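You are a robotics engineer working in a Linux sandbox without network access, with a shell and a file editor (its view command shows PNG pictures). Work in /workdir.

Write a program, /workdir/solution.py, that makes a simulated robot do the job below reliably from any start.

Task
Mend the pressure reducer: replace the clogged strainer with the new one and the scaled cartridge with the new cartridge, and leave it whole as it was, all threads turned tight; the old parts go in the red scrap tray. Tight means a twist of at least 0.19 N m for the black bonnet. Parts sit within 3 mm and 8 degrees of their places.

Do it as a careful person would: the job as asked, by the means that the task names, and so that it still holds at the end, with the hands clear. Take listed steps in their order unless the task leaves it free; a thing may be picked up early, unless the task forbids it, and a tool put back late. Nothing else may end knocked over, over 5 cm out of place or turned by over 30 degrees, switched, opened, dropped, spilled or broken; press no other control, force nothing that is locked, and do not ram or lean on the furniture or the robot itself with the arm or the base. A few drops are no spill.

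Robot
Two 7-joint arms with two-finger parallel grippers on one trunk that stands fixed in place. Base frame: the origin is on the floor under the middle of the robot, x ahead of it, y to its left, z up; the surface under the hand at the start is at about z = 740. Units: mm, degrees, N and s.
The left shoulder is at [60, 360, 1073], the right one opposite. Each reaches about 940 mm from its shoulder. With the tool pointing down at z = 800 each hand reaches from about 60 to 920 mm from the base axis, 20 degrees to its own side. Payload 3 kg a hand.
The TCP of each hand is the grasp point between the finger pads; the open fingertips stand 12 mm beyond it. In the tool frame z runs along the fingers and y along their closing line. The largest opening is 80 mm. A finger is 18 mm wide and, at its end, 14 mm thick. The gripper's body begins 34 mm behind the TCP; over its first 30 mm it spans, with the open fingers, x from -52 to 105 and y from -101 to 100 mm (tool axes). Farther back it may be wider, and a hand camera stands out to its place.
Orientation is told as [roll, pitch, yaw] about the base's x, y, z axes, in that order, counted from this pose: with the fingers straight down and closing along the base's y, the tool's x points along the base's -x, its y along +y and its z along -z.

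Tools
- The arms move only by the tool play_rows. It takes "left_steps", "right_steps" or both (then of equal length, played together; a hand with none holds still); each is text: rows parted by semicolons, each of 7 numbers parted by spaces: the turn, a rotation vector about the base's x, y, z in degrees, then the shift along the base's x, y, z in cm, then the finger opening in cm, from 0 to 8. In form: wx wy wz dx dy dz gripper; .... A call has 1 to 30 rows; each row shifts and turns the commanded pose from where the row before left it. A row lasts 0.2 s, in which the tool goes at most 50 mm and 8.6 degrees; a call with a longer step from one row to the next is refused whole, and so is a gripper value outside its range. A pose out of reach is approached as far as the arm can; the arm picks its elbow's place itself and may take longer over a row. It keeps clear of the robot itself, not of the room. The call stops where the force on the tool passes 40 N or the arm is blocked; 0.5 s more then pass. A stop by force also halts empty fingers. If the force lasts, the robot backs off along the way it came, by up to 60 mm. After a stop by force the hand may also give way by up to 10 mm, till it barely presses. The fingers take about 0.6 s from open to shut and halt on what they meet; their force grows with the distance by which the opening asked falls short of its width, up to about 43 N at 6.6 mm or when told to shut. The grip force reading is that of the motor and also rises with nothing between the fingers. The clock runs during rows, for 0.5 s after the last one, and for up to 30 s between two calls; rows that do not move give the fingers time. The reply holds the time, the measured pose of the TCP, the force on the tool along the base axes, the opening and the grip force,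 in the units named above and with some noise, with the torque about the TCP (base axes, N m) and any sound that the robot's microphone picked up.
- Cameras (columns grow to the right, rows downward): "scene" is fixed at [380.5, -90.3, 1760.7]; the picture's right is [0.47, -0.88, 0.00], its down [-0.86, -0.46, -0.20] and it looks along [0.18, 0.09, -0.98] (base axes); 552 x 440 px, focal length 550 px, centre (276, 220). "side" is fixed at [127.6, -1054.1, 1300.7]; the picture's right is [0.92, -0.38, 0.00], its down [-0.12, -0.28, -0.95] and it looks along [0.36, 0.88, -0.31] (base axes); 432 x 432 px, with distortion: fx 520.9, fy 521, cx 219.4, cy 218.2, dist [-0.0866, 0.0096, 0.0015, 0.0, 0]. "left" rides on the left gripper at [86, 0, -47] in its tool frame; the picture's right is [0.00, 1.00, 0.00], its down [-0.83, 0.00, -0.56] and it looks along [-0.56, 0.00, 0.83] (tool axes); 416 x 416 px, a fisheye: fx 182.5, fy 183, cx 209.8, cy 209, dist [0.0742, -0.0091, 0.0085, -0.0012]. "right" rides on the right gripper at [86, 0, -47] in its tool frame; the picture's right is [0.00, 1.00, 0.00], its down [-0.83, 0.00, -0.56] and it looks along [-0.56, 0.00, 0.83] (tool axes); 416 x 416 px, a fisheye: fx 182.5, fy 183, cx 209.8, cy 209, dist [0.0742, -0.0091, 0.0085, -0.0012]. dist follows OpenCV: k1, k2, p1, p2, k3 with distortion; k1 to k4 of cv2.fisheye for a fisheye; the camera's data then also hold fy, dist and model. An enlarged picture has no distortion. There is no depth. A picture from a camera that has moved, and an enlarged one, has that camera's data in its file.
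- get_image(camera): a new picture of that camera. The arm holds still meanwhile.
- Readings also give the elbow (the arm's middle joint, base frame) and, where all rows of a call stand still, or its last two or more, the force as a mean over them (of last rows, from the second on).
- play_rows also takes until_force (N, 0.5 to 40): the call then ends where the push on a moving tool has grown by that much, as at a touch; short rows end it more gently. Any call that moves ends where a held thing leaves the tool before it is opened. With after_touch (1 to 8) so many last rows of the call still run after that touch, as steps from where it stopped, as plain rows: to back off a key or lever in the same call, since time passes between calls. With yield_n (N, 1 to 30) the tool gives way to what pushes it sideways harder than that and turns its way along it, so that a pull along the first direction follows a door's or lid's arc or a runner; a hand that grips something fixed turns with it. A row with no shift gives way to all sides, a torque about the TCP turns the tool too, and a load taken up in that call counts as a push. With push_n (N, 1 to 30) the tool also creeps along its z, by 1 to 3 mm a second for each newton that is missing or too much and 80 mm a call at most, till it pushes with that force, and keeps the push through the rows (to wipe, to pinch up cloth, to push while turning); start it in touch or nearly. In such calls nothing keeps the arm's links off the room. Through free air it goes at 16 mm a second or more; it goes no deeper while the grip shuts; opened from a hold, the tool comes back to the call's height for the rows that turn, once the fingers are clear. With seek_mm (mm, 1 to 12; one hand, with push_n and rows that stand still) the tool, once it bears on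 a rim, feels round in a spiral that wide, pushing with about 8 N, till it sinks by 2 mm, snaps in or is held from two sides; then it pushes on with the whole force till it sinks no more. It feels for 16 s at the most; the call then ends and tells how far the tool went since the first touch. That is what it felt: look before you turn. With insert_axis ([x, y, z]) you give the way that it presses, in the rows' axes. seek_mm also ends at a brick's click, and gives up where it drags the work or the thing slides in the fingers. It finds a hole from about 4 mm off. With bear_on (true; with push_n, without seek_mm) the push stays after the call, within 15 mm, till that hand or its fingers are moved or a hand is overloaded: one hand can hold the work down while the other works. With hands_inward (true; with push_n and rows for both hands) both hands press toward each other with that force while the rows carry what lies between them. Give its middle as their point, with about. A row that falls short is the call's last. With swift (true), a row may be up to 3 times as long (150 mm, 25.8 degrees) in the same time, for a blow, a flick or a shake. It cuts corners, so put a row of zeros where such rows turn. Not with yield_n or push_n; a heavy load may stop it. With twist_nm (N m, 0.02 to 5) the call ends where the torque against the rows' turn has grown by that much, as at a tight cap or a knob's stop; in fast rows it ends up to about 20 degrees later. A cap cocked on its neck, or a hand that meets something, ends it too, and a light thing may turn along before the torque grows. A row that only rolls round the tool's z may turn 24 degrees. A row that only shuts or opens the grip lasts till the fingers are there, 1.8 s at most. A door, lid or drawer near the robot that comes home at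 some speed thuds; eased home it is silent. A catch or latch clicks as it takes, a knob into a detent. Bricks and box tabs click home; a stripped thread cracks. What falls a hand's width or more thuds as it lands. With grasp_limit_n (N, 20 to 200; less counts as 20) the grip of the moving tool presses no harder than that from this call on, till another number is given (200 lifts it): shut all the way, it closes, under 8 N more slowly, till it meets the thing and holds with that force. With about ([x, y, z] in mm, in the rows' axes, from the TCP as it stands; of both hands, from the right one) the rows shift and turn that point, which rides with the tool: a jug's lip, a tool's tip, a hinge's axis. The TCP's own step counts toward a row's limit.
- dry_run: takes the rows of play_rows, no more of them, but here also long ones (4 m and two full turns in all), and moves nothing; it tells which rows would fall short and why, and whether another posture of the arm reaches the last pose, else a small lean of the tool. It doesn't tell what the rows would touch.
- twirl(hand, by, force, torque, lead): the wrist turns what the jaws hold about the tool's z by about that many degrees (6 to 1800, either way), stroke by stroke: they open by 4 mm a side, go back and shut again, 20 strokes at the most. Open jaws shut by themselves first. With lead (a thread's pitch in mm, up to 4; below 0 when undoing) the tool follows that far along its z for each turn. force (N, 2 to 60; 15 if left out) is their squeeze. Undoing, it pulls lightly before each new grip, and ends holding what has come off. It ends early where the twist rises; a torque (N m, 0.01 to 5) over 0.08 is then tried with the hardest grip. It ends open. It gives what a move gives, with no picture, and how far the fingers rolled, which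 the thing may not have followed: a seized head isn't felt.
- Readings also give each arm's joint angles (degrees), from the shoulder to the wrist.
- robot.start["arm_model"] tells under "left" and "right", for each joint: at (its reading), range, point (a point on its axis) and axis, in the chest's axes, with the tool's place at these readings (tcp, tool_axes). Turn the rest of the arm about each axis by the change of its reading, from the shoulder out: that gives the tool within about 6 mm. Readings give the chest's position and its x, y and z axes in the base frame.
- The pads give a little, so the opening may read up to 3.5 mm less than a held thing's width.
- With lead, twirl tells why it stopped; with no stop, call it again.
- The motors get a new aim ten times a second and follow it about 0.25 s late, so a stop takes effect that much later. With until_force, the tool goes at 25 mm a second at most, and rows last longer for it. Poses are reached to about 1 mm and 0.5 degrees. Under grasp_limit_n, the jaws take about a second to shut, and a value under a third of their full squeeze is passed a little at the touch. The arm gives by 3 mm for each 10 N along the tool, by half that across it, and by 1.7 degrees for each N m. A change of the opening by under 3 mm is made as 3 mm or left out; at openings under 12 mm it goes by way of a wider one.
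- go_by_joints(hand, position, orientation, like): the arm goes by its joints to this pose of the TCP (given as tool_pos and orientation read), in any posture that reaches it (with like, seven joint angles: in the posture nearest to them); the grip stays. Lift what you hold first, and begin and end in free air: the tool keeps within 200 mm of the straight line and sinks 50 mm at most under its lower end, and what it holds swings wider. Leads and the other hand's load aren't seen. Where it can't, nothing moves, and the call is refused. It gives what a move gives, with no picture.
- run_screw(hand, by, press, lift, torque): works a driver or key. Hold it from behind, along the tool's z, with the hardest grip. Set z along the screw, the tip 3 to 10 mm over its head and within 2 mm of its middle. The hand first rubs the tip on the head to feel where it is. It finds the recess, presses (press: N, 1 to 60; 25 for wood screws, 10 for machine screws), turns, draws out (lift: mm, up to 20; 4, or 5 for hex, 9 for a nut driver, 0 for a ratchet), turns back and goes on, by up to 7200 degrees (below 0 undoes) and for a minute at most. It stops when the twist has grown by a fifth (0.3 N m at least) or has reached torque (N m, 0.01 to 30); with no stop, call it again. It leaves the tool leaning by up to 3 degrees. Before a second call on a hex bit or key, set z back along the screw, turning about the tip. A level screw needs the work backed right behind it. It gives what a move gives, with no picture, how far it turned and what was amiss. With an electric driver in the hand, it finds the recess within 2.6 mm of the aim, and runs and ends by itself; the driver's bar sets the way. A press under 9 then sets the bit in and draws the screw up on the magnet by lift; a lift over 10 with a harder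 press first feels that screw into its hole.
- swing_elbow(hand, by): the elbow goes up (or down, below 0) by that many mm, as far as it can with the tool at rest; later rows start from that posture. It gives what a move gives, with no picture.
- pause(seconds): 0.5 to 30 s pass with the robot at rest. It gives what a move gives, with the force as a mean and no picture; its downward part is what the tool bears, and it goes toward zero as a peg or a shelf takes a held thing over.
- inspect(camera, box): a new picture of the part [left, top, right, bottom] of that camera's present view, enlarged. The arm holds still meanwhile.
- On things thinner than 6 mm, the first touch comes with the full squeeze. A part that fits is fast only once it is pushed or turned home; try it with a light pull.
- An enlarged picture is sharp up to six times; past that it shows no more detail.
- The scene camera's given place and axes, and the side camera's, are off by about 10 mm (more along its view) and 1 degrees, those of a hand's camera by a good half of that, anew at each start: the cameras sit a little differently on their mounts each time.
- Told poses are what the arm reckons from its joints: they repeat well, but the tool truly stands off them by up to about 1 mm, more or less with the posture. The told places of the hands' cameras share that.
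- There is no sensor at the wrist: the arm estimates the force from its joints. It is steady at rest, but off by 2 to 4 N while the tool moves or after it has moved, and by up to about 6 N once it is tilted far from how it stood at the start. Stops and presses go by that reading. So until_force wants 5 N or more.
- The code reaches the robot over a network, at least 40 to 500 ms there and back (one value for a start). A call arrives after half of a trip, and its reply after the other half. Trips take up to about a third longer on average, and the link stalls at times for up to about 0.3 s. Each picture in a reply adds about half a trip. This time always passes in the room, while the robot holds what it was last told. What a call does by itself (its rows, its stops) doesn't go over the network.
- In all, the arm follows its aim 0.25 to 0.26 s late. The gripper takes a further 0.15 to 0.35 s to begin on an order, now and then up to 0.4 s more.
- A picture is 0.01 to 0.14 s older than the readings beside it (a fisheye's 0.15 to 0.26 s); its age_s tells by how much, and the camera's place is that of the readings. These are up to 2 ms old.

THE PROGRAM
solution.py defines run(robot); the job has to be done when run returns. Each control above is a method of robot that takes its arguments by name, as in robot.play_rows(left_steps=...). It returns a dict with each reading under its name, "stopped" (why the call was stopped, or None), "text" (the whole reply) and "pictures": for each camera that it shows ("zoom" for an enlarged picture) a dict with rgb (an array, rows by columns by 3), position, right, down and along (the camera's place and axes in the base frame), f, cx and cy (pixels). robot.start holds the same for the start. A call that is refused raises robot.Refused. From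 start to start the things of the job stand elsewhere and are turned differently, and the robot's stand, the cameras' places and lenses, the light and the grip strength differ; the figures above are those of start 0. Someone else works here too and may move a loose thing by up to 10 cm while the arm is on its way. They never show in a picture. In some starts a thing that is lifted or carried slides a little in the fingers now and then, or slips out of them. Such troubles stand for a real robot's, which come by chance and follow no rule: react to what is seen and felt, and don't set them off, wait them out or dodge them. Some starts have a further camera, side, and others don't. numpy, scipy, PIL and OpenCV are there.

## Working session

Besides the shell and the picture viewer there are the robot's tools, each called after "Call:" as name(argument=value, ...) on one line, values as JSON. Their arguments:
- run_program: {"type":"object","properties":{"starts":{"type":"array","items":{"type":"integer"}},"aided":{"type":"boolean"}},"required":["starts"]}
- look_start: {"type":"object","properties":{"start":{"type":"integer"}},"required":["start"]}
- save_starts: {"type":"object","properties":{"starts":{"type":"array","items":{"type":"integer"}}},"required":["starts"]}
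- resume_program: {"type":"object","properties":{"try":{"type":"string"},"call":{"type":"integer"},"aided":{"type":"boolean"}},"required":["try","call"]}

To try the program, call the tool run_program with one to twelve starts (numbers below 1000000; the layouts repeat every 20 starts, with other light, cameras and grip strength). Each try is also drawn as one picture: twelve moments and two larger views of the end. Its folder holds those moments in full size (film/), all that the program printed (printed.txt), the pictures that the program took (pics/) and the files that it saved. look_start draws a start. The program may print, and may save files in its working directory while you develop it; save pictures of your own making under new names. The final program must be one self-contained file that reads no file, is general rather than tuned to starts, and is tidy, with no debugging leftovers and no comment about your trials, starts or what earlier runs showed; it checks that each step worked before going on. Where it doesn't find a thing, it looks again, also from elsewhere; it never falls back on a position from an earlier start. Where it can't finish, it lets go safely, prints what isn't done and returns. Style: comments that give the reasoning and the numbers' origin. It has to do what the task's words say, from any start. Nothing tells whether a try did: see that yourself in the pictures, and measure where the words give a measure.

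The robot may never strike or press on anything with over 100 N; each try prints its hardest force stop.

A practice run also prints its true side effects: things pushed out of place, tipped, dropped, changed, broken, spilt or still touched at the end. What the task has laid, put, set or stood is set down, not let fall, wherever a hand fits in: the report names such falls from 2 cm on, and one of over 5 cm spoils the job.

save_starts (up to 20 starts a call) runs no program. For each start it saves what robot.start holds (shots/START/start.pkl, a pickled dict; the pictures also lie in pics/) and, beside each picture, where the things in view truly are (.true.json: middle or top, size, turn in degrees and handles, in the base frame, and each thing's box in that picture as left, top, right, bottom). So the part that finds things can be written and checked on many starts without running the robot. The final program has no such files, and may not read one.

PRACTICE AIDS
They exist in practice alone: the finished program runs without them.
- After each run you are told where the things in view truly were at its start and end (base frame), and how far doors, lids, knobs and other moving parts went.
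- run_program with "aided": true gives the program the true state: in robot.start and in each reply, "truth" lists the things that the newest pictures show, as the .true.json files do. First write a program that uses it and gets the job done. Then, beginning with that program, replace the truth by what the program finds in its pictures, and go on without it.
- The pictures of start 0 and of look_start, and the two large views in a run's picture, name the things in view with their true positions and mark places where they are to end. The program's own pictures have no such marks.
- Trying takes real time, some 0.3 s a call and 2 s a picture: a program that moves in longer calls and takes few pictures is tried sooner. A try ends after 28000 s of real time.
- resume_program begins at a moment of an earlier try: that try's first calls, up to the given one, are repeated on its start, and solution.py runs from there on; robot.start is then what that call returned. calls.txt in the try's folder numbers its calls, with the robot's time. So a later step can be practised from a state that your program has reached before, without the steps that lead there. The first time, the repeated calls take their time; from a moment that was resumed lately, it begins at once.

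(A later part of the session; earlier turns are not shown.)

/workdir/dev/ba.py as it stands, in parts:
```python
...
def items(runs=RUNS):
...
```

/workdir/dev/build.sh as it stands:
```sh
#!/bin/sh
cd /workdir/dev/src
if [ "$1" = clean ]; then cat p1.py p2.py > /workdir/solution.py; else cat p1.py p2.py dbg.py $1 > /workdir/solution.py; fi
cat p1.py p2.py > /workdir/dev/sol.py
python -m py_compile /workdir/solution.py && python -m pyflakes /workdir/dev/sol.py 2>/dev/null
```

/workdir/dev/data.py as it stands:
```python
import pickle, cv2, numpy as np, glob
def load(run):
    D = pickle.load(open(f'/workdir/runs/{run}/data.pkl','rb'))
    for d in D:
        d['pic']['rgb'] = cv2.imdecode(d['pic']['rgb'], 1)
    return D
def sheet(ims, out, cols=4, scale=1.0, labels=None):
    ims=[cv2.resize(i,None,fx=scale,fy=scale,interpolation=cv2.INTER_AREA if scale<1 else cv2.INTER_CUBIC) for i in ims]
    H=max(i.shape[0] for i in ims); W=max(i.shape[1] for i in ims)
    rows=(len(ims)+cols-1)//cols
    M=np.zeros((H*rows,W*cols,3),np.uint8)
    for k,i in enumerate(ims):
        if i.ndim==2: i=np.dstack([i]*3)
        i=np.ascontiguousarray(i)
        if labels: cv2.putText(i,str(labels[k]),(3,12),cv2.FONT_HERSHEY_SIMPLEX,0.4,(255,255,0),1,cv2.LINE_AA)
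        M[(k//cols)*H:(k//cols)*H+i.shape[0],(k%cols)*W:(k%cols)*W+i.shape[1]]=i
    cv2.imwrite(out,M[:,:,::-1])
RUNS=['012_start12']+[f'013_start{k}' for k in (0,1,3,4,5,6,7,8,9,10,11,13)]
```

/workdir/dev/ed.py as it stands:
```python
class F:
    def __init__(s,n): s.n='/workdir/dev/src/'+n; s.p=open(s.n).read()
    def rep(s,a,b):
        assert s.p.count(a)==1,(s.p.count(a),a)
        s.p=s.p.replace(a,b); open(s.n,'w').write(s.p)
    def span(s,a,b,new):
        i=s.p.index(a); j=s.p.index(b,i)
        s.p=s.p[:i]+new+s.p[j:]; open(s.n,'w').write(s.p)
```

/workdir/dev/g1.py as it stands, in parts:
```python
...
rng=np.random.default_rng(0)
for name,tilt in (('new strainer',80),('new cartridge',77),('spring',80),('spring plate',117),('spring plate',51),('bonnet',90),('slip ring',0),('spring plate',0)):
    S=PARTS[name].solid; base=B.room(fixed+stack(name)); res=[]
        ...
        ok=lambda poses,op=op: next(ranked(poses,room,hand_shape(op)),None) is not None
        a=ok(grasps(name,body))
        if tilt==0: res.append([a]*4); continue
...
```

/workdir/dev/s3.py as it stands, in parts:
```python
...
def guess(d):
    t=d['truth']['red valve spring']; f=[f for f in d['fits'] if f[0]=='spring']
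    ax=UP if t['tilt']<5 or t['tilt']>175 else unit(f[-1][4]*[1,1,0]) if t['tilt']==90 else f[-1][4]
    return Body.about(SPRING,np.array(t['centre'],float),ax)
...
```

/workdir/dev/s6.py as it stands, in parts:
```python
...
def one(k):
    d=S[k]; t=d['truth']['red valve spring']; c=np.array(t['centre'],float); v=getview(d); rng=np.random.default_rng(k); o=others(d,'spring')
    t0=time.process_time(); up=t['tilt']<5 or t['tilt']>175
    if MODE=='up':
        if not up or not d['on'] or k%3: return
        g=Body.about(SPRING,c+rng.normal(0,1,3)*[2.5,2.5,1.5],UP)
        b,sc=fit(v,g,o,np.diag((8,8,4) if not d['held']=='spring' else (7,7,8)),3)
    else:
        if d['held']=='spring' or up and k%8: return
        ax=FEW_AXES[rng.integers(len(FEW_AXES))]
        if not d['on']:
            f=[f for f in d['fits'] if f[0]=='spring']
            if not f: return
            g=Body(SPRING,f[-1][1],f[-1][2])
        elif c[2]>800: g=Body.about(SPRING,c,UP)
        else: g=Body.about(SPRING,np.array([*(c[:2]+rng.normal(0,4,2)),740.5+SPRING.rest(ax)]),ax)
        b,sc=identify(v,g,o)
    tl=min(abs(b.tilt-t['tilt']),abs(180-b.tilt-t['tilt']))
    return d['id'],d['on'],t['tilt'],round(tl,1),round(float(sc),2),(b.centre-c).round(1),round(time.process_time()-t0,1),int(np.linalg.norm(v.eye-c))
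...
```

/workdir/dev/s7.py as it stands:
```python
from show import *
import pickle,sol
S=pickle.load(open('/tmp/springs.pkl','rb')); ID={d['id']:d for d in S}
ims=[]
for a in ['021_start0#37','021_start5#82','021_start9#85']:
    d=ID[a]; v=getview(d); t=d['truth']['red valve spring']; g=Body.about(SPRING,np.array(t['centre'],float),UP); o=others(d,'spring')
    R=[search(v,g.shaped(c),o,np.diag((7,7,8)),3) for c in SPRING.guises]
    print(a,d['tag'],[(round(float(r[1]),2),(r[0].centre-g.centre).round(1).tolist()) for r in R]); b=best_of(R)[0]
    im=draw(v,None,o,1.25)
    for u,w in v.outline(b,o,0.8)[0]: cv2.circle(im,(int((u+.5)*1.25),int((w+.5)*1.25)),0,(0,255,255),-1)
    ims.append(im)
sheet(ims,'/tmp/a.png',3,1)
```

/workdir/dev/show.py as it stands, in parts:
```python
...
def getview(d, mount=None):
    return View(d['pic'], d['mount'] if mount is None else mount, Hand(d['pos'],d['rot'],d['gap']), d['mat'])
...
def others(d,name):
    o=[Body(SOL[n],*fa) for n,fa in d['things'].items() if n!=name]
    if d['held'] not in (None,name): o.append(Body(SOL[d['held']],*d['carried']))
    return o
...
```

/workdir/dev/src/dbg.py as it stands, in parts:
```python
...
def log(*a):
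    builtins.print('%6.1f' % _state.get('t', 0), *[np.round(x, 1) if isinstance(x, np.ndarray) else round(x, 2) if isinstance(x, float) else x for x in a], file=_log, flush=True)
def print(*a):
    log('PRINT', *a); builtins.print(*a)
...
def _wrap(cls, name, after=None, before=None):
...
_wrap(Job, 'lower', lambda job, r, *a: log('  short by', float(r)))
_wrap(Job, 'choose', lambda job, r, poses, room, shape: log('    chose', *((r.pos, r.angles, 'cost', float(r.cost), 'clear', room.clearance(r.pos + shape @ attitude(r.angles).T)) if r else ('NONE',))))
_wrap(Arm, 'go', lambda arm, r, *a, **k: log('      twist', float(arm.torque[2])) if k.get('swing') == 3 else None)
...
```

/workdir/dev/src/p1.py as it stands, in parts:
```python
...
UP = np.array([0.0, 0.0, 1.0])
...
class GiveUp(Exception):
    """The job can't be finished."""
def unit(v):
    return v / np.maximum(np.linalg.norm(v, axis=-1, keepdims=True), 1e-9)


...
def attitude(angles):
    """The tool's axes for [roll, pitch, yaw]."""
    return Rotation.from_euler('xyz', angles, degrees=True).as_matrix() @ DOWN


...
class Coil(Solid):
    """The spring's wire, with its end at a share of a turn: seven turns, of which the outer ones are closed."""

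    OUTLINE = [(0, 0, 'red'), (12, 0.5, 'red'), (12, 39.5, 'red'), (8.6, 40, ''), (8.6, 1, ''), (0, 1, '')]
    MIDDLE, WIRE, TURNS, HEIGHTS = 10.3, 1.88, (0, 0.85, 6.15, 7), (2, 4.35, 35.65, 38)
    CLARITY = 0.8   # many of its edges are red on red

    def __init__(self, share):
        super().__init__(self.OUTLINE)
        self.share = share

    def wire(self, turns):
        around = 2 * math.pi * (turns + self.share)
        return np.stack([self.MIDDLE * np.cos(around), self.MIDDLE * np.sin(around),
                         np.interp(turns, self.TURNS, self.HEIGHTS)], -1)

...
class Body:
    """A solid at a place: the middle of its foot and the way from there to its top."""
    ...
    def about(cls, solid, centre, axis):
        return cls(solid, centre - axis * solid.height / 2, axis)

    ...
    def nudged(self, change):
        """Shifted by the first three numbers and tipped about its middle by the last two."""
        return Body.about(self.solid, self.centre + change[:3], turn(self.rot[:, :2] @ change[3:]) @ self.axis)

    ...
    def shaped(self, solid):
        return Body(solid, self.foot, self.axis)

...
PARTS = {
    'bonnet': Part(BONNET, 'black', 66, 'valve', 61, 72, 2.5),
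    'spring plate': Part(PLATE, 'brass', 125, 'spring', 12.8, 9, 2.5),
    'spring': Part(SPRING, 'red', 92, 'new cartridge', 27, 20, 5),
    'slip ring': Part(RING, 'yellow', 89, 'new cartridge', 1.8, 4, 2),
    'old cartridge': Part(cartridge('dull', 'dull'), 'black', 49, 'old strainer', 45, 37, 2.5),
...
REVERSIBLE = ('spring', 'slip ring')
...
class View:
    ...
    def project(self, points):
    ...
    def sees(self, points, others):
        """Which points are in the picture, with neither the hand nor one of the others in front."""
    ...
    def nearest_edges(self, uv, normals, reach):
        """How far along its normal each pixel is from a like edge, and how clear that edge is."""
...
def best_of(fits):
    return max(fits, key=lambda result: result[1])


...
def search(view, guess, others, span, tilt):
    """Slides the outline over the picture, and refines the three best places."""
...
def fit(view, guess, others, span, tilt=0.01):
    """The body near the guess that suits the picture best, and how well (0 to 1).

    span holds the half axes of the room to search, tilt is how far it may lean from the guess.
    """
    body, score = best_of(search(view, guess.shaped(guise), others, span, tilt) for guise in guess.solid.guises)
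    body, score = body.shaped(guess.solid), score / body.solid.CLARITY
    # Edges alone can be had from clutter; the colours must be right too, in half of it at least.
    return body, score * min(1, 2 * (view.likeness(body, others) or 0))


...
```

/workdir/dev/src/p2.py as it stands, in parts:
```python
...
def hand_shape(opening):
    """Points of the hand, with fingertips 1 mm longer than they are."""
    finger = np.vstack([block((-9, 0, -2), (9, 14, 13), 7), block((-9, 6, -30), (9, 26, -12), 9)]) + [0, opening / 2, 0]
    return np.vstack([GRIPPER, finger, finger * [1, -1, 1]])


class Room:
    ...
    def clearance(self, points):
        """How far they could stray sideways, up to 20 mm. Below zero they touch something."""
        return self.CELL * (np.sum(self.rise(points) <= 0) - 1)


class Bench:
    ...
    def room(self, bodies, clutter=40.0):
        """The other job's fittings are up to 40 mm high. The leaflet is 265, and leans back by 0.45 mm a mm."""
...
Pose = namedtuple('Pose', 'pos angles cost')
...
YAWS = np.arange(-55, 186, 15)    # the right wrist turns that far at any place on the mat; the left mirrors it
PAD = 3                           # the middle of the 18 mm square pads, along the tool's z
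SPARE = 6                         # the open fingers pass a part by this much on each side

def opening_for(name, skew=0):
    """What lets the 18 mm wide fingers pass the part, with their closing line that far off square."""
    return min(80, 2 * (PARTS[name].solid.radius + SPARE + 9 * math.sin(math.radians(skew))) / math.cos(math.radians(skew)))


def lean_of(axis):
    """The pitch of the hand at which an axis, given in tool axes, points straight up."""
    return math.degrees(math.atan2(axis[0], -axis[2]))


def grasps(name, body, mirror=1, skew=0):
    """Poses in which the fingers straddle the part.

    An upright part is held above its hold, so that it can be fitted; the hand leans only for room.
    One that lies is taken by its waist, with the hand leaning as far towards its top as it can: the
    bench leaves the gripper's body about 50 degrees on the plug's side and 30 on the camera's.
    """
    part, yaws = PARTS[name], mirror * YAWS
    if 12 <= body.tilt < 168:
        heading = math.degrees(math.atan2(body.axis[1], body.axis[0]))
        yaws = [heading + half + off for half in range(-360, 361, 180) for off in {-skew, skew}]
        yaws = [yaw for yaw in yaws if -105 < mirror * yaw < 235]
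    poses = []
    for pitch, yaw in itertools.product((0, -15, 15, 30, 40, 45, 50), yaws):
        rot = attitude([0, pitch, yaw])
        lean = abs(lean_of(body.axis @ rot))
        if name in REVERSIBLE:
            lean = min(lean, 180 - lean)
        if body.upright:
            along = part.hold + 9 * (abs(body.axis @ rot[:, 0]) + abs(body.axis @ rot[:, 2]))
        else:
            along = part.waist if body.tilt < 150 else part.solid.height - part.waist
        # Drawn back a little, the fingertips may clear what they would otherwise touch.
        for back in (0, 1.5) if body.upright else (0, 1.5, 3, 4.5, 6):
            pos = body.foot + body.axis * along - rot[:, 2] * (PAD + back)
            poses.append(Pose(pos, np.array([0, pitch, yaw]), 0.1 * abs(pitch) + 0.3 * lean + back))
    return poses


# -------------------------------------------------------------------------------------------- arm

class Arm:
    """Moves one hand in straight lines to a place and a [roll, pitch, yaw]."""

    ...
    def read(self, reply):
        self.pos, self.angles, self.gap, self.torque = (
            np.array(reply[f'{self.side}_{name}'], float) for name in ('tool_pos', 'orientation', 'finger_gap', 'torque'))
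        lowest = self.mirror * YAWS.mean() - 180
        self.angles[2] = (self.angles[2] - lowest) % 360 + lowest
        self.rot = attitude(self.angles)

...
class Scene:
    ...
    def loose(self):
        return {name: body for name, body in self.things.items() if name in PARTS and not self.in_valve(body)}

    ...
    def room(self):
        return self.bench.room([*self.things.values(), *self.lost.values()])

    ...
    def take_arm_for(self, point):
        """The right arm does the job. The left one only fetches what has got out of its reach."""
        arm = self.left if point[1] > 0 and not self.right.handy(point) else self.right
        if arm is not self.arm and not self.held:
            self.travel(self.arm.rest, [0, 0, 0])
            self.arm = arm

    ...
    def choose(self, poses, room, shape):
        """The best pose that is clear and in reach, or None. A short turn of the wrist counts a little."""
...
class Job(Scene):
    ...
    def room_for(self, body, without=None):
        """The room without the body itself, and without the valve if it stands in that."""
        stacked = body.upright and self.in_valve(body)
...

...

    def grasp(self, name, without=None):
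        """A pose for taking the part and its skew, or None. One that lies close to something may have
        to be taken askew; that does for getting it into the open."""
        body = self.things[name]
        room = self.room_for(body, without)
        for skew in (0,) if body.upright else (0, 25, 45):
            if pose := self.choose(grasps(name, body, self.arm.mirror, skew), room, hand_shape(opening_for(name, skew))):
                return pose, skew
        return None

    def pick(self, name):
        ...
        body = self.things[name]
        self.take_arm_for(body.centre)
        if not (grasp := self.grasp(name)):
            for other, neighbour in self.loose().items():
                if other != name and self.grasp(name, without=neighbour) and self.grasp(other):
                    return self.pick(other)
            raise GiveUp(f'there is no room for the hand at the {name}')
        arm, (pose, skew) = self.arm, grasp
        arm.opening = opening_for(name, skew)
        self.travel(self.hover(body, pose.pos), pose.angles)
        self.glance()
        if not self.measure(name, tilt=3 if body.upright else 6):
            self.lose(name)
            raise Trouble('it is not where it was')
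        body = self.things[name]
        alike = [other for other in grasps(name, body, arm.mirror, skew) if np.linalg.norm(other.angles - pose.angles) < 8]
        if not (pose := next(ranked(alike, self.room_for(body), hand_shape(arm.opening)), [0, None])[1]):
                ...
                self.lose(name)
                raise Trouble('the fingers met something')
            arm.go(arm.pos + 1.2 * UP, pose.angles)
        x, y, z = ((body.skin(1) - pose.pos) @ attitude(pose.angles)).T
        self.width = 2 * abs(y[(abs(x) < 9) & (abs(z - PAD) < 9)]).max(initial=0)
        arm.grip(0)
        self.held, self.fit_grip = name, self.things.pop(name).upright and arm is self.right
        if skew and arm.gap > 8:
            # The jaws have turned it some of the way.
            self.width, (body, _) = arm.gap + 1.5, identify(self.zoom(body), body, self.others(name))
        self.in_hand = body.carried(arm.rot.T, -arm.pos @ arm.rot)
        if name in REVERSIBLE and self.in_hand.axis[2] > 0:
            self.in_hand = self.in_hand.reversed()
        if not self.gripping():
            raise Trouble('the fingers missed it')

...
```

View /tmp/a.png

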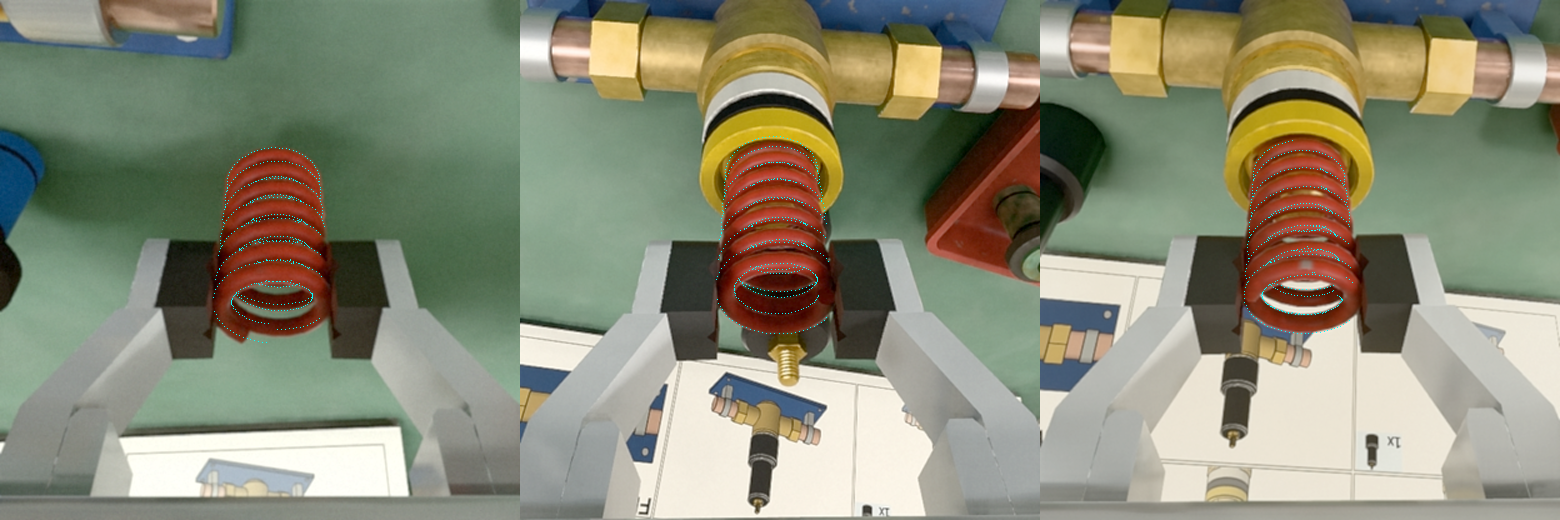

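```bash
cd /workdir/dev && cat > s8.py <<'EOF'
from show import *
import pickle,sol
S=pickle.load(open('/tmp/springs.pkl','rb'))
U=[d for d in S if d['on'] and d['truth']['red valve spring']['tilt']==0 and any(f[0]=='spring' and f[-1]>0.4 for f in d['fits'])]
U=[d for d in U if np.linalg.norm(getview(d).eye-d['truth']['red valve spring']['centre'])<165]
held=[d for d in U if d['held']=='spring']; free=[d for d in U if d['held']!='spring']
U=held[::2]+free[::6]; print(len(held),len(U))
KN=np.array([0,.25,.5,.75,1,1.25,1.5,2,3.5,5,5.5,5.75,6,6.25,6.5,6.75,7])
H0=np.interp(KN,Coil.TURNS,Coil.HEIGHTS)
def setp(p):
    Coil.MIDDLE,Coil.WIRE=p[:2]; Coil.TURNS=KN; Coil.HEIGHTS=p[2:]
p=np.array([10.3,1.88,*H0]); setp(p); n=len(p)
V=[(getview(d),Body.about(Coil(d['truth']['red valve spring']['yaw']/360),np.array(d['truth']['red valve spring']['centre'],float),UP),others(d,'spring')) for d in U]
def pts(v,b,t,sgn):
    c=b.solid; eye=(v.eye-b.foot)@b.rot; cc=c.wire(t); T=unit(c.wire(t+0.001)-cc)
    return b.foot+(cc+sgn[:,None]*c.WIRE*unit(np.cross(T,eye-cc)))@b.rot.T,T@b.rot.T
for it in range(4):
    R=[search(v,g,o,np.eye(3)*1.5,1.01) for v,g,o in V]; B=[r[0] for r in R]
    print(np.mean([r[1] for r in R]).round(3),np.min([r[1] for r in R]).round(2),np.mean([b.centre-g.centre for b,(v,g,o) in zip(B,V)],0).round(2),np.std([b.centre-g.centre for b,(v,g,o) in zip(B,V)],0).round(2),flush=True)
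    fixed=[]
    for (v,g,o),b in zip(V,B):
        t=np.tile(np.arange(0.01,6.99,0.02),2); sgn=np.repeat([1,-1],len(t)//2); P,T=pts(v,b,t,sgn)
        s=v.sees(P,[b,*o]); uv=v.project(P); al=unit(v.project(P+0.1*T)-uv); nr=np.column_stack([al[:,1],-al[:,0]])
        off,m=v.nearest_edges(uv,nr,4); fixed.append((t[s],sgn[s],(uv+off[:,None]*nr)[s],nr[s],m[s]))
    def one(k,q):
        (v,g,o),b,(t,sgn,target,nrm,w)=V[k],B[k],fixed[k]; bb=b.nudged(q)
        return np.concatenate([w*((v.project(pts(v,bb,t,sgn)[0])-target)*nrm).sum(1),(bb.centre-g.centre)/0.5,bb.axis[:2]*57/0.5])
    def res(x):
        setp(x[:n]); return np.concatenate([one(k,x[n+5*k:n+5*k+5]) for k in range(len(V))])
    from scipy.sparse import lil_matrix
    L=[len(one(k,np.zeros(5))) for k in range(len(V))]; J=lil_matrix((sum(L),n+5*len(V)),dtype=int); J[:,:n]=1; a=0
    for k,l in enumerate(L): J[a:a+l,n+5*k:n+5*k+5]=1; a+=l
    x=optimize.least_squares(res,np.concatenate([p,np.zeros(5*len(V))]),loss='cauchy',f_scale=1,max_nfev=12,jac_sparsity=J).x
    p=x[:n]; setp(p); print(p.round(2).tolist(),flush=True)
EOF
OMP_NUM_THREADS=1 python s8.py
```

```text
66 51
0.523 0.37 [-0.15  0.13 -0.08] [0.59 0.5  0.59]
[10.3, 1.83, 1.99, 2.68, 3.37, 3.97, 5.21, 6.68, 8.08, 11.08, 20.05, 28.77, 31.82, 33.25, 34.79, 36.13, 36.66, 37.32, 38.03]
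0.532 0.4 [-0.14  0.12 -0.08] [0.59 0.51 0.6 ]
[10.3, 1.81, 1.99, 2.67, 3.37, 3.89, 5.18, 6.64, 8.0, 11.04, 20.09, 28.77, 31.82, 33.2, 34.82, 36.18, 36.71, 37.35, 38.06]
0.532 0.41 [-0.14  0.14 -0.14] [0.57 0.49 0.58]
[10.31, 1.79, 1.96, 2.63, 3.34, 3.73, 5.14, 6.55, 7.83, 11.06, 20.1, 28.78, 31.85, 33.16, 34.87, 36.21, 36.78, 37.38, 38.15]
0.531 0.4 [-0.14  0.16 -0.16] [0.55 0.48 0.62]
[10.31, 1.78, 1.92, 2.6, 3.33, 3.68, 5.11, 6.52, 7.77, 11.06, 20.08, 28.77, 31.87, 33.15, 34.88, 36.21, 36.8, 37.41, 38.18]
```

```bash
cd /workdir/dev && python - <<'EOF'
from ed import F
f=F('p1.py')
f.rep("10.3, 1.88, (0, 0.85, 6.15, 7), (2, 4.35, 35.65, 38)","10.3, 1.8, (0, 0.75, 6.25, 7), (2, 3.8, 36.2, 38)")
EOF
./build.sh x3.py; export OMP_NUM_THREADS=1 OPENBLAS_NUM_THREADS=1; time python s6.py up; python s7.py
```

```text
021_start0#89 True 0 0.4 0.68 [-0.5  0.4  2.5] 1.4 149
021_start5#82 True 2 1.1 0.55 [-0.   1.  -2.3] 1.7 115
023_start13#98 True 0 0.8 0.58 [-0.6 -0.6  3.1] 1.5 142
023_start13#136 True 0 0.4 0.72 [ 0.4 -0.1 -2.4] 1.4 136
023_start6#72 True 0 0.0 0.0 [-4.2 -1.6 -2. ] 0.1 246
5 73 cpu 1.526027397260274 err [-0.21  0.1  -0.11] [0.58 0.59 0.84] sc [0.55 0.67 0.82]
021_start0#37 lower spring [(0.4, [0.1, 0.9, -1.5]), (0.41, [2.1, 1.0, -1.6]), (0.45, [5.4, 1.4, -5.0]), (0.42, [5.4, 1.7, -4.7]), (0.39, [0.3, 1.0, 1.2]), (0.41, [1.0, 0.9, -2.1]), (0.44, [1.0, 1.0, -1.4]), (0.44, [1.3, 1.0, -1.2])]
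021_start5#82 lower spring [(0.42, [-3.7, 0.4, 1.6]), (0.45, [1.9, 0.9, -1.2]), (0.44, [1.5, 0.9, -0.6]), (0.45, [-2.6, 0.8, 2.6]), (0.43, [2.3, 1.1, 0.3]), (0.43, [0.2, 1.0, -3.1]), (0.45, [-0.1, 1.0, -2.1]), (0.42, [1.1, 0.8, -2.3])]
021_start9#85 lower spring [(0.41, [-1.8, 0.4, 1.5]), (0.42, [0.2, 0.6, 0.3]), (0.47, [4.4, 0.9, -3.7]), (0.45, [5.4, 1.0, -4.1]), (0.46, [-1.4, 0.0, -0.3]), (0.45, [-3.3, 0.3, 1.0]), (0.46, [-3.3, -0.2, 1.8]), (0.43, [-3.1, -0.3, 2.3])]
real	0m57.114s
user	1m51.469s
sys	0m0.661s
```

```bash
cd /workdir/dev && python - <<'EOF'
from ed import F
f=F('p1.py')
f.rep('''    body, score = best_of(search(view, guess.shaped(guise), others, span, tilt) for guise in guess.solid.guises)
''','''    # A coil's turn and its distance can make up for each other; of like fits the one nearest the guess wins.
    body, score = max((search(view, guess.shaped(guise), others, span, tilt) for guise in guess.solid.guises),
                      key=lambda found: found[1] - 0.05 * np.sum(np.linalg.solve(span, found[0].centre - guess.centre) ** 2))
''')
f.rep("'new cartridge', 27, 20, 5)","'new cartridge', 27, 20, 4)")
EOF
./build.sh x3.py; export OMP_NUM_THREADS=1 OPENBLAS_NUM_THREADS=1; sed -i 's/rng.normal(0,1,3)\*\[2.5,2.5,1.5\]/rng.normal(0,1,3)*[1.2,1.2,1.5]/' s6.py; python s6.py up; grep -n "Trouble\|PRINT" ../runs/024_start1/log.txt | head; sed -n '/576.6 SLIP/,/ 9[0-9][0-9]\.[0-9] /p' ../runs/024_start1/log.txt | grep -v "dry\|idn.*sc 0.[0-3]" | cut -c1-160 | head -70
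```

```text
023_start6#72 True 0 0.0 0.0 [-2.  -0.8 -2. ] 0.1 246
1 73 cpu 1.6095890410958904 err [-0.25  0.11 -0.1 ] [0.56 0.61 0.82] sc [0.55 0.68 0.83]
149: 435.8 PRINT Trouble: the held thing left the tool
180: 504.1 PRINT Trouble: the held thing left the tool
215: 576.6 PRINT Trouble: the held thing left the tool
281: 695.0 PRINT Trouble: it is not where it was
324: 762.9 PRINT Trouble: it is not where it was
431:1107.6 PRINT Done.
 576.6 SLIP! spring [530.1, -105.3, 896.6]
 576.6 PRINT Trouble: the held thing left the tool
 576.6 RECOVER SPRING r [ 530.1 -105.3  896.6] [ 0.1  0.2 35. ] 0.0
 582.0 FIND SPRING r [ 530.6 -105.5  926.8] [ 0.1  0.2 35. ] 19.8
 582.0     idn #118 spring sc 0.87 foot [ 658.5 -106.2  751.8] tilt 92.7 hd 1 shift [ 8.   0.8 -8.8] err [ 1.5 -0.1 -1.1] 90
 582.0   confirm r [ 530.6 -105.5  926.8] [ 0.1  0.2 35. ] 19.8
 585.8     idn #119 spring sc 0.75 foot [ 657.6 -106.6  751.5] tilt 93.6 hd 0 shift [-0.9 -0.6 -0.7] err [ 0.6 -0.6 -1.7] 90
 585.8   found True cpu 2.55
 585.8   recheck new cartridge r [ 678.2 -106.4  867.6] [-0.2  0.2 -0.1] 19.8
 585.8   confirm r [ 678.2 -106.4  867.6] [-0.2  0.2 -0.1] 19.8
 590.6     idn #120 new cartridge sc 0.71 foot [486.8 -34.  788.7] tilt 0.4 shift [-0.2 -0.2  0.1] err [ 0.6 -0.1  0.2] 0
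 590.6 PICK SPRING r [486.2 -33.9 918.3] [-0.1 -0.1  0. ] 19.8
 590.6     chose NONE
 590.6     chose [ 675.7 -106.6  754.8] [ 0.   0.  24.9] cost 28.06 clear 20
 598.6     fit #122 spring sc 0.74 foot [ 698.1 -105.8  749.8] tilt 87.3 hd -180 shift [2.4 0.7 0.4] err [ 3.   0.1 -1.3] 90
 605.3     idn #123 spring sc 0.82 foot [ 659.1 -114.8  754.6] tilt 93.6 hd 26 shift [-2.7 -0.6  2.7] err [-1.7 -1.5  1.4] 89
 605.3   park spring r [ 678.4 -105.6  753.5] [-0.2 -0.1 25.3] 23.0
 605.3     chose [ 383.6 -186.7  759.4] [  0.   48.7 -55. ] cost 2.16 clear 8
 605.3   spot [ -96. -160.    0.] [  0.   48.7 -55. ] cpu 5.72
 623.9   lower spring r [ 383.2 -185.9  771.8] [  0.1  48.4 -54.8] 23.0
 623.9     fit #125 spring sc 0.75 foot [ 390.1 -196.3  754.1] tilt 38.3 hd 126 shift [ 0.9 -2.1 -4.4] err [ 1.2 -1.6 -1.9] 41
 627.0      >> [384.1, -186.7, 763.7] [0.5, 53.1, -54.8] 23.0 [-2.7, -0.8, 3.3] ['stopped in row 4 (right hand): the force on the tool changed by as much as was
 627.0     fit #126 spring sc 0.76 foot [ 390.3 -196.3  742.9] tilt 36.4 hd 126 shift [-0.2  0.1 -2.7] err [ 0.7 -2.1 -4.7] 36
 627.0   short by -2.81
 627.0   release spring r [ 384.1 -186.7  763.7] [  0.5  53.1 -54.8] 23.0
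 630.9     fit #127 spring sc 0.25 foot [ 386.3 -195.1  746.4] tilt 35.6 hd 121 shift [-3.3  1.5  3.7] err [ 4.5 -5.6  9.9] 90
 630.9 FIND SPRING r [ 383.7 -186.4  809.1] [  0.5  53.1 -54.8] 35.8
 630.9     idn #129 spring sc 0.44 foot [ 386.9 -195.3  750.2] tilt 84.7 hd 127 shift [-8.4  6.9 -6.4] err [-0.6 -0.2 -0.1] 90
 630.9     idn #130 spring sc 0.42 foot [ 389.  -198.6  750.9] tilt 95.2 hd 126 shift [ -3.8   3.6 -10.5] err [ 1.7 -3.2 -2.8] 90
 630.9     idn #131 spring sc 0.41 foot [ 387.7 -196.8  757.1] tilt 106.2 hd 126 shift [  7.4 -11.1  -3.9] err [ 0.9 -2.  -0.2] 90
 630.9     idn #132 spring sc 0.5 foot [443.5 337.7 748.7] tilt 50.8 hd 104 shift [-1.7 18.9  0.3] err [ 63.9 532.    8.7] 90
 630.9     idn #133 spring sc 0.53 foot [433.5 119.2 758.6] tilt 95.3 hd -21 shift [ 9.7 19.2 -3.6] err [ 75.2 292.3   4.9] 90
 630.9   confirm r [ 383.7 -186.4  809.1] [  0.5  53.1 -54.8] 35.8
 644.2     idn #134 spring sc 0.43 foot [432.8 120.1 758.3] tilt 95.4 hd -17 shift [-0.3  2.2 -0.4] err [ 75.  294.5   4.5] 90
 648.8     idn #135 spring sc 0.65 foot [465.1 149.6 768.2] tilt 106.8 hd -97 shift [11.8 19.1  5.8] err [ 87.  311.4  10.6] 90
 648.8   found True cpu 11.55
 648.8 PICK SPRING r [419.5  73.3 867.6] [  0.2 -29.8  50.3] 35.8
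 648.8     chose NONE
 648.8     chose NONE
 648.8     chose NONE
 648.8     chose NONE
 648.8     chose NONE
 648.8     chose NONE
 648.8     chose NONE
 648.8     chose NONE
 648.8     chose NONE
 648.8     chose NONE
 648.8     chose NONE
 648.8     chose NONE
 648.8     chose [463.  131.5 765.8] [  0.   15.  -96.7] cost 31.87 clear 4
 648.8     chose [445.1 151.3 788.3] [  0   0 -25] cost 1.79 clear 16
 648.8 PICK OLD STRAINER r [419.5  73.3 867.6] [  0.2 -29.8  50.3] 35.8
 648.8     chose [445.1 151.3 788.3] [  0   0 -25] cost 1.79 clear 16
 656.7     fit #137 old strainer sc 0.62 foot [445.3 151.3 744.3] tilt 0.2 shift [ 0.1 -0.1  0.1] err [0.2 0.3 0.8] 0
 663.2   park old strainer r [445.2 151.2 788. ] [  0.2   0.  -25. ] 36.5
 663.2     chose [ 581.5 -162.9  784.3] [ 0.  0. 50.] cost 2.0 clear 20
 663.2   spot [  96. -128.    0.] [ 0.  0. 50.] cpu 0.44
 677.7   lower old strainer r [ 581.6 -163.6  796.3] [ 0.2 -0.2 49.9] 36.5
 677.7     fit #139 old strainer sc 0.62 foot [ 581.5 -163.1  752.6] tilt 0.5 shift [-0.2  0.3 -0.1] err [ 0.4 -0.1  0.1] 0
 681.7      >> [582.2, -162.1, 784.1] [0.2, -0.2, 49.9] 36.5 [-1.0, 1.1, 1.5] ['stopped in row 7 (right hand): the force on the tool changed by as much as was a
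 681.7     fit #140 old strainer sc 0.62 foot [ 582.3 -162.2  740.2] tilt 0.4 shift [ 0.2 -0.6 -0.2] err [ 1.2 -0.2 -0.3] 0
 681.7   short by -0.37
 681.7   release old strainer r [ 582.2 -162.1  784.1] [ 0.2 -0.2 49.9] 36.5
 685.5     fit #141 old strainer sc 0.68 foot [ 582.2 -162.   739.9] tilt 0.3 shift [-0.1  0.1 -0.3] err [ 0.2 -0.   0.4] 0
 685.5 PICK SPRING r [ 582.3 -162.6  829.1] [ 0.2 -0.2 49.8] 50.6
 685.5     chose [463.  131.5 765.8] [  0.   15.  -96.7] cost 31.86 clear 4
 695.0     fit #143 spring sc 0.14 foot [454.7 107.4 759.7] tilt 75.1 hd 82 shift [-5.8 -5.8  1.9] err [ 81.2 305.7  12.6] 90
 695.0 PRINT Trouble: it is not where it was
 695.0 RECOVER NONE r [463.2 131.2 810.9] [ -0.1  15.1 -96.9] 36.5
 700.9 FIND SPRING r [463.2 130.9 840.9] [ -0.1  15.2 -96.9] 56.3
```

```bash
cd /workdir/dev && python - <<'EOF'
from ed import F
f=F('p2.py')
f.span('def opening_for(name, skew=0):','def lean_of','''def opening_for(name, skew=0):
    """What lets the fingers pass the part, with their closing line that far off square to its axis."""
    solid, skew = PARTS[name].solid, math.radians(skew)
    return 2 * (solid.radius * math.cos(skew) + solid.height / 2 * math.sin(skew) + SPARE)


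''')
f.span('def grasps(name, body','# -------------------------------------------------------------------------------------------- arm','''def grasps(name, body, mirror=1, skew=0):
    """Poses in which the fingers straddle the part.

    An upright part is held above its hold, so that it can be fitted; the hand leans only for room.
    One that lies is taken by its waist, with the hand leaning as far towards its top as it can: the
    bench leaves the gripper's body about 50 degrees on the plug's side and 30 on the camera's.
    Askew it is taken by its middle, or the jaws would squeeze it out.
    """
    part, yaws = PARTS[name], mirror * YAWS
    if 12 <= body.tilt < 168:
        heading = math.degrees(math.atan2(body.axis[1], body.axis[0]))
        yaws = {heading + half + off for half in range(-360, 361, 180) for off in (-skew, skew)}
        yaws = [yaw for yaw in yaws if -105 < mirror * yaw < 235]
    poses = []
    for angles in itertools.product((0, -10, 10) if 45 < body.tilt < 135 else (0,), (0, -15, 15, 30, 40, 45, 50), yaws):
        rot = attitude(angles)
        lean = abs(lean_of(body.axis @ rot)) if skew < 45 else 0
        if name in REVERSIBLE:
            lean = min(lean, 180 - lean)
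        if body.upright:
            along = part.hold + 9 * (abs(body.axis @ rot[:, 0]) + abs(body.axis @ rot[:, 2]))
        elif skew:
            along = part.solid.height / 2
        else:
            along = part.waist if body.tilt < 150 else part.solid.height - part.waist
        # Drawn back a little, the fingertips may clear what they would otherwise touch.
        for back in (0, 1.5) if body.upright else (0, 1.5, 3, 4.5, 6):
            pos = body.foot + body.axis * along - rot[:, 2] * (PAD + back)
            poses.append(Pose(pos, np.array(angles), 0.6 * abs(angles[0]) + 0.1 * abs(angles[1]) + 0.3 * lean + back))
    return poses


''')
f.span('    def grasp(self, name, without=None):','        arm.opening = opening_for(name, skew)','''    def grasp(self, name, skew=0, without=None):
        body, opening = self.things[name], opening_for(name, skew)
        if opening > 80 or skew and not 12 <= body.tilt < 168:
            return None
        return self.choose(grasps(name, body, self.arm.mirror, skew), self.room_for(body, without), hand_shape(opening))

    def plan_pick(self, name):
        """What to take, at which skew and pose. If the hand has no room at the part, a loose one in
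        the way goes first. Failing that it is taken end on or askew, just to get it into the open."""
        for skew in (0, 90, 25, 65):
            if pose := self.grasp(name, skew):
                return name, skew, pose
            for other, neighbour in self.loose().items():
                if other != name and self.grasp(name, skew, neighbour) and (pose := self.grasp(other)):
                    return other, 0, pose
        raise GiveUp(f'there is no room for the hand at the {name}')

    def pick(self, name):
        self.take_arm_for(self.things[name].centre)
        name, skew, pose = self.plan_pick(name)
        arm, body = self.arm, self.things[name]
''')
f.rep("The jaws have turned it some of the way.","The jaws may have turned it.")
f=F('dbg.py')
f.rep("_wrap(Job, 'choose', lambda job, r, poses, room, shape: log('    chose', *((r.pos, r.angles, 'cost', float(r.cost), 'clear', room.clearance(r.pos + shape @ attitude(r.angles).T)) if r else ('NONE',))))",
"_wrap(Job, 'choose', lambda job, r, poses, room, shape: r and log('    chose', r.pos, r.angles, 'cost', float(r.cost), 'clear', room.clearance(r.pos + shape @ attitude(r.angles).T)))\n_wrap(Job, 'plan_pick', lambda job, r, n: (r[0] != n or r[1]) and log('  PLAN', r[0], 'skew', r[1]))")
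EOF
./build.sh x3.py; python - <<'EOF'
import re
s=open('/workdir/dev/g1.py').read()
i=s.index("        a=ok(grasps")
s=s[:i]+'''        r=[]
        for sk in (0,90,25,65):
            r.append(bool(r and r[-1]) or (opening_for(name,sk)<=80 and ok(grasps(name,body,1,sk),opening_for(name,sk))))
        res.append(r)
    print(name,tilt,np.mean(res,0).round(2))
'''
open('/workdir/dev/g1.py','w').write(s.replace(",('slip ring',0),('spring plate',0))",",('new cartridge',122))"))
EOF
OMP_NUM_THREADS=1 python g1.py
```

```text
new strainer 80 [0.94 1.   1.   1.  ]
new cartridge 77 [0.94 1.   1.   1.  ]
spring 80 [0.93 1.   1.   1.  ]
spring plate 117 [0.8  0.97 0.98 0.98]
spring plate 51 [0.84 0.97 1.   1.  ]
bonnet 90 [0.86 0.86 0.86 0.86]
new cartridge 122 [0.94 1.   1.   1.  ]
```

```bash
cd /workdir/dev; ls; ls src; wc -l src/*.py; cat build.sh; ls /workdir | head -50
```

```text
a1.py
b1.py
b2.py
b3.py
ba.py
ba2.py
build.sh
c1.py
c2.py
c3.py
col.py
colours.pkl
data.py
e1.py
e10.py
e2.py
e3.py
e4.py
e5.py
e6.py
e7.py
e8.py
e9.py
ed.py
g1.py
hough.py
idn.py
lib0.py
maps.py
models.py
mounts.pkl
moves.py
out.pkl
p1_old.py
p1_v2.py
p1_v3.py
p2_old.py
p2_v2.py
p2_v3.py
s1.py
s2.py
s3.py
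s4.py
s5.py
s6.py
s7.py
s8.py
sh2.py
show.py
sight.pkl
sol.py
springs.pkl
src
summ.py
t1.py
t10.py
t2.py
t3.py
t4.py
t5.py
t6.py
t7.py
t8.py
t9.py
vis.py
dbg.py
p1.py
p2.py
x1.py
x2.py
x3.py
   97 src/dbg.py
  621 src/p1.py
  931 src/p2.py
   36 src/x1.py
   40 src/x2.py
   24 src/x3.py
 1749 total
#!/bin/sh
cd /workdir/dev/src
if [ "$1" = clean ]; then cat p1.py p2.py > /workdir/solution.py; else cat p1.py p2.py dbg.py $1 > /workdir/solution.py; fi
cat p1.py p2.py > /workdir/dev/sol.py
python -m py_compile /workdir/solution.py && python -m pyflakes /workdir/dev/sol.py 2>/dev/null
__pycache__
dev
mont.py
pics
runs
shots
solution.py
start0
```

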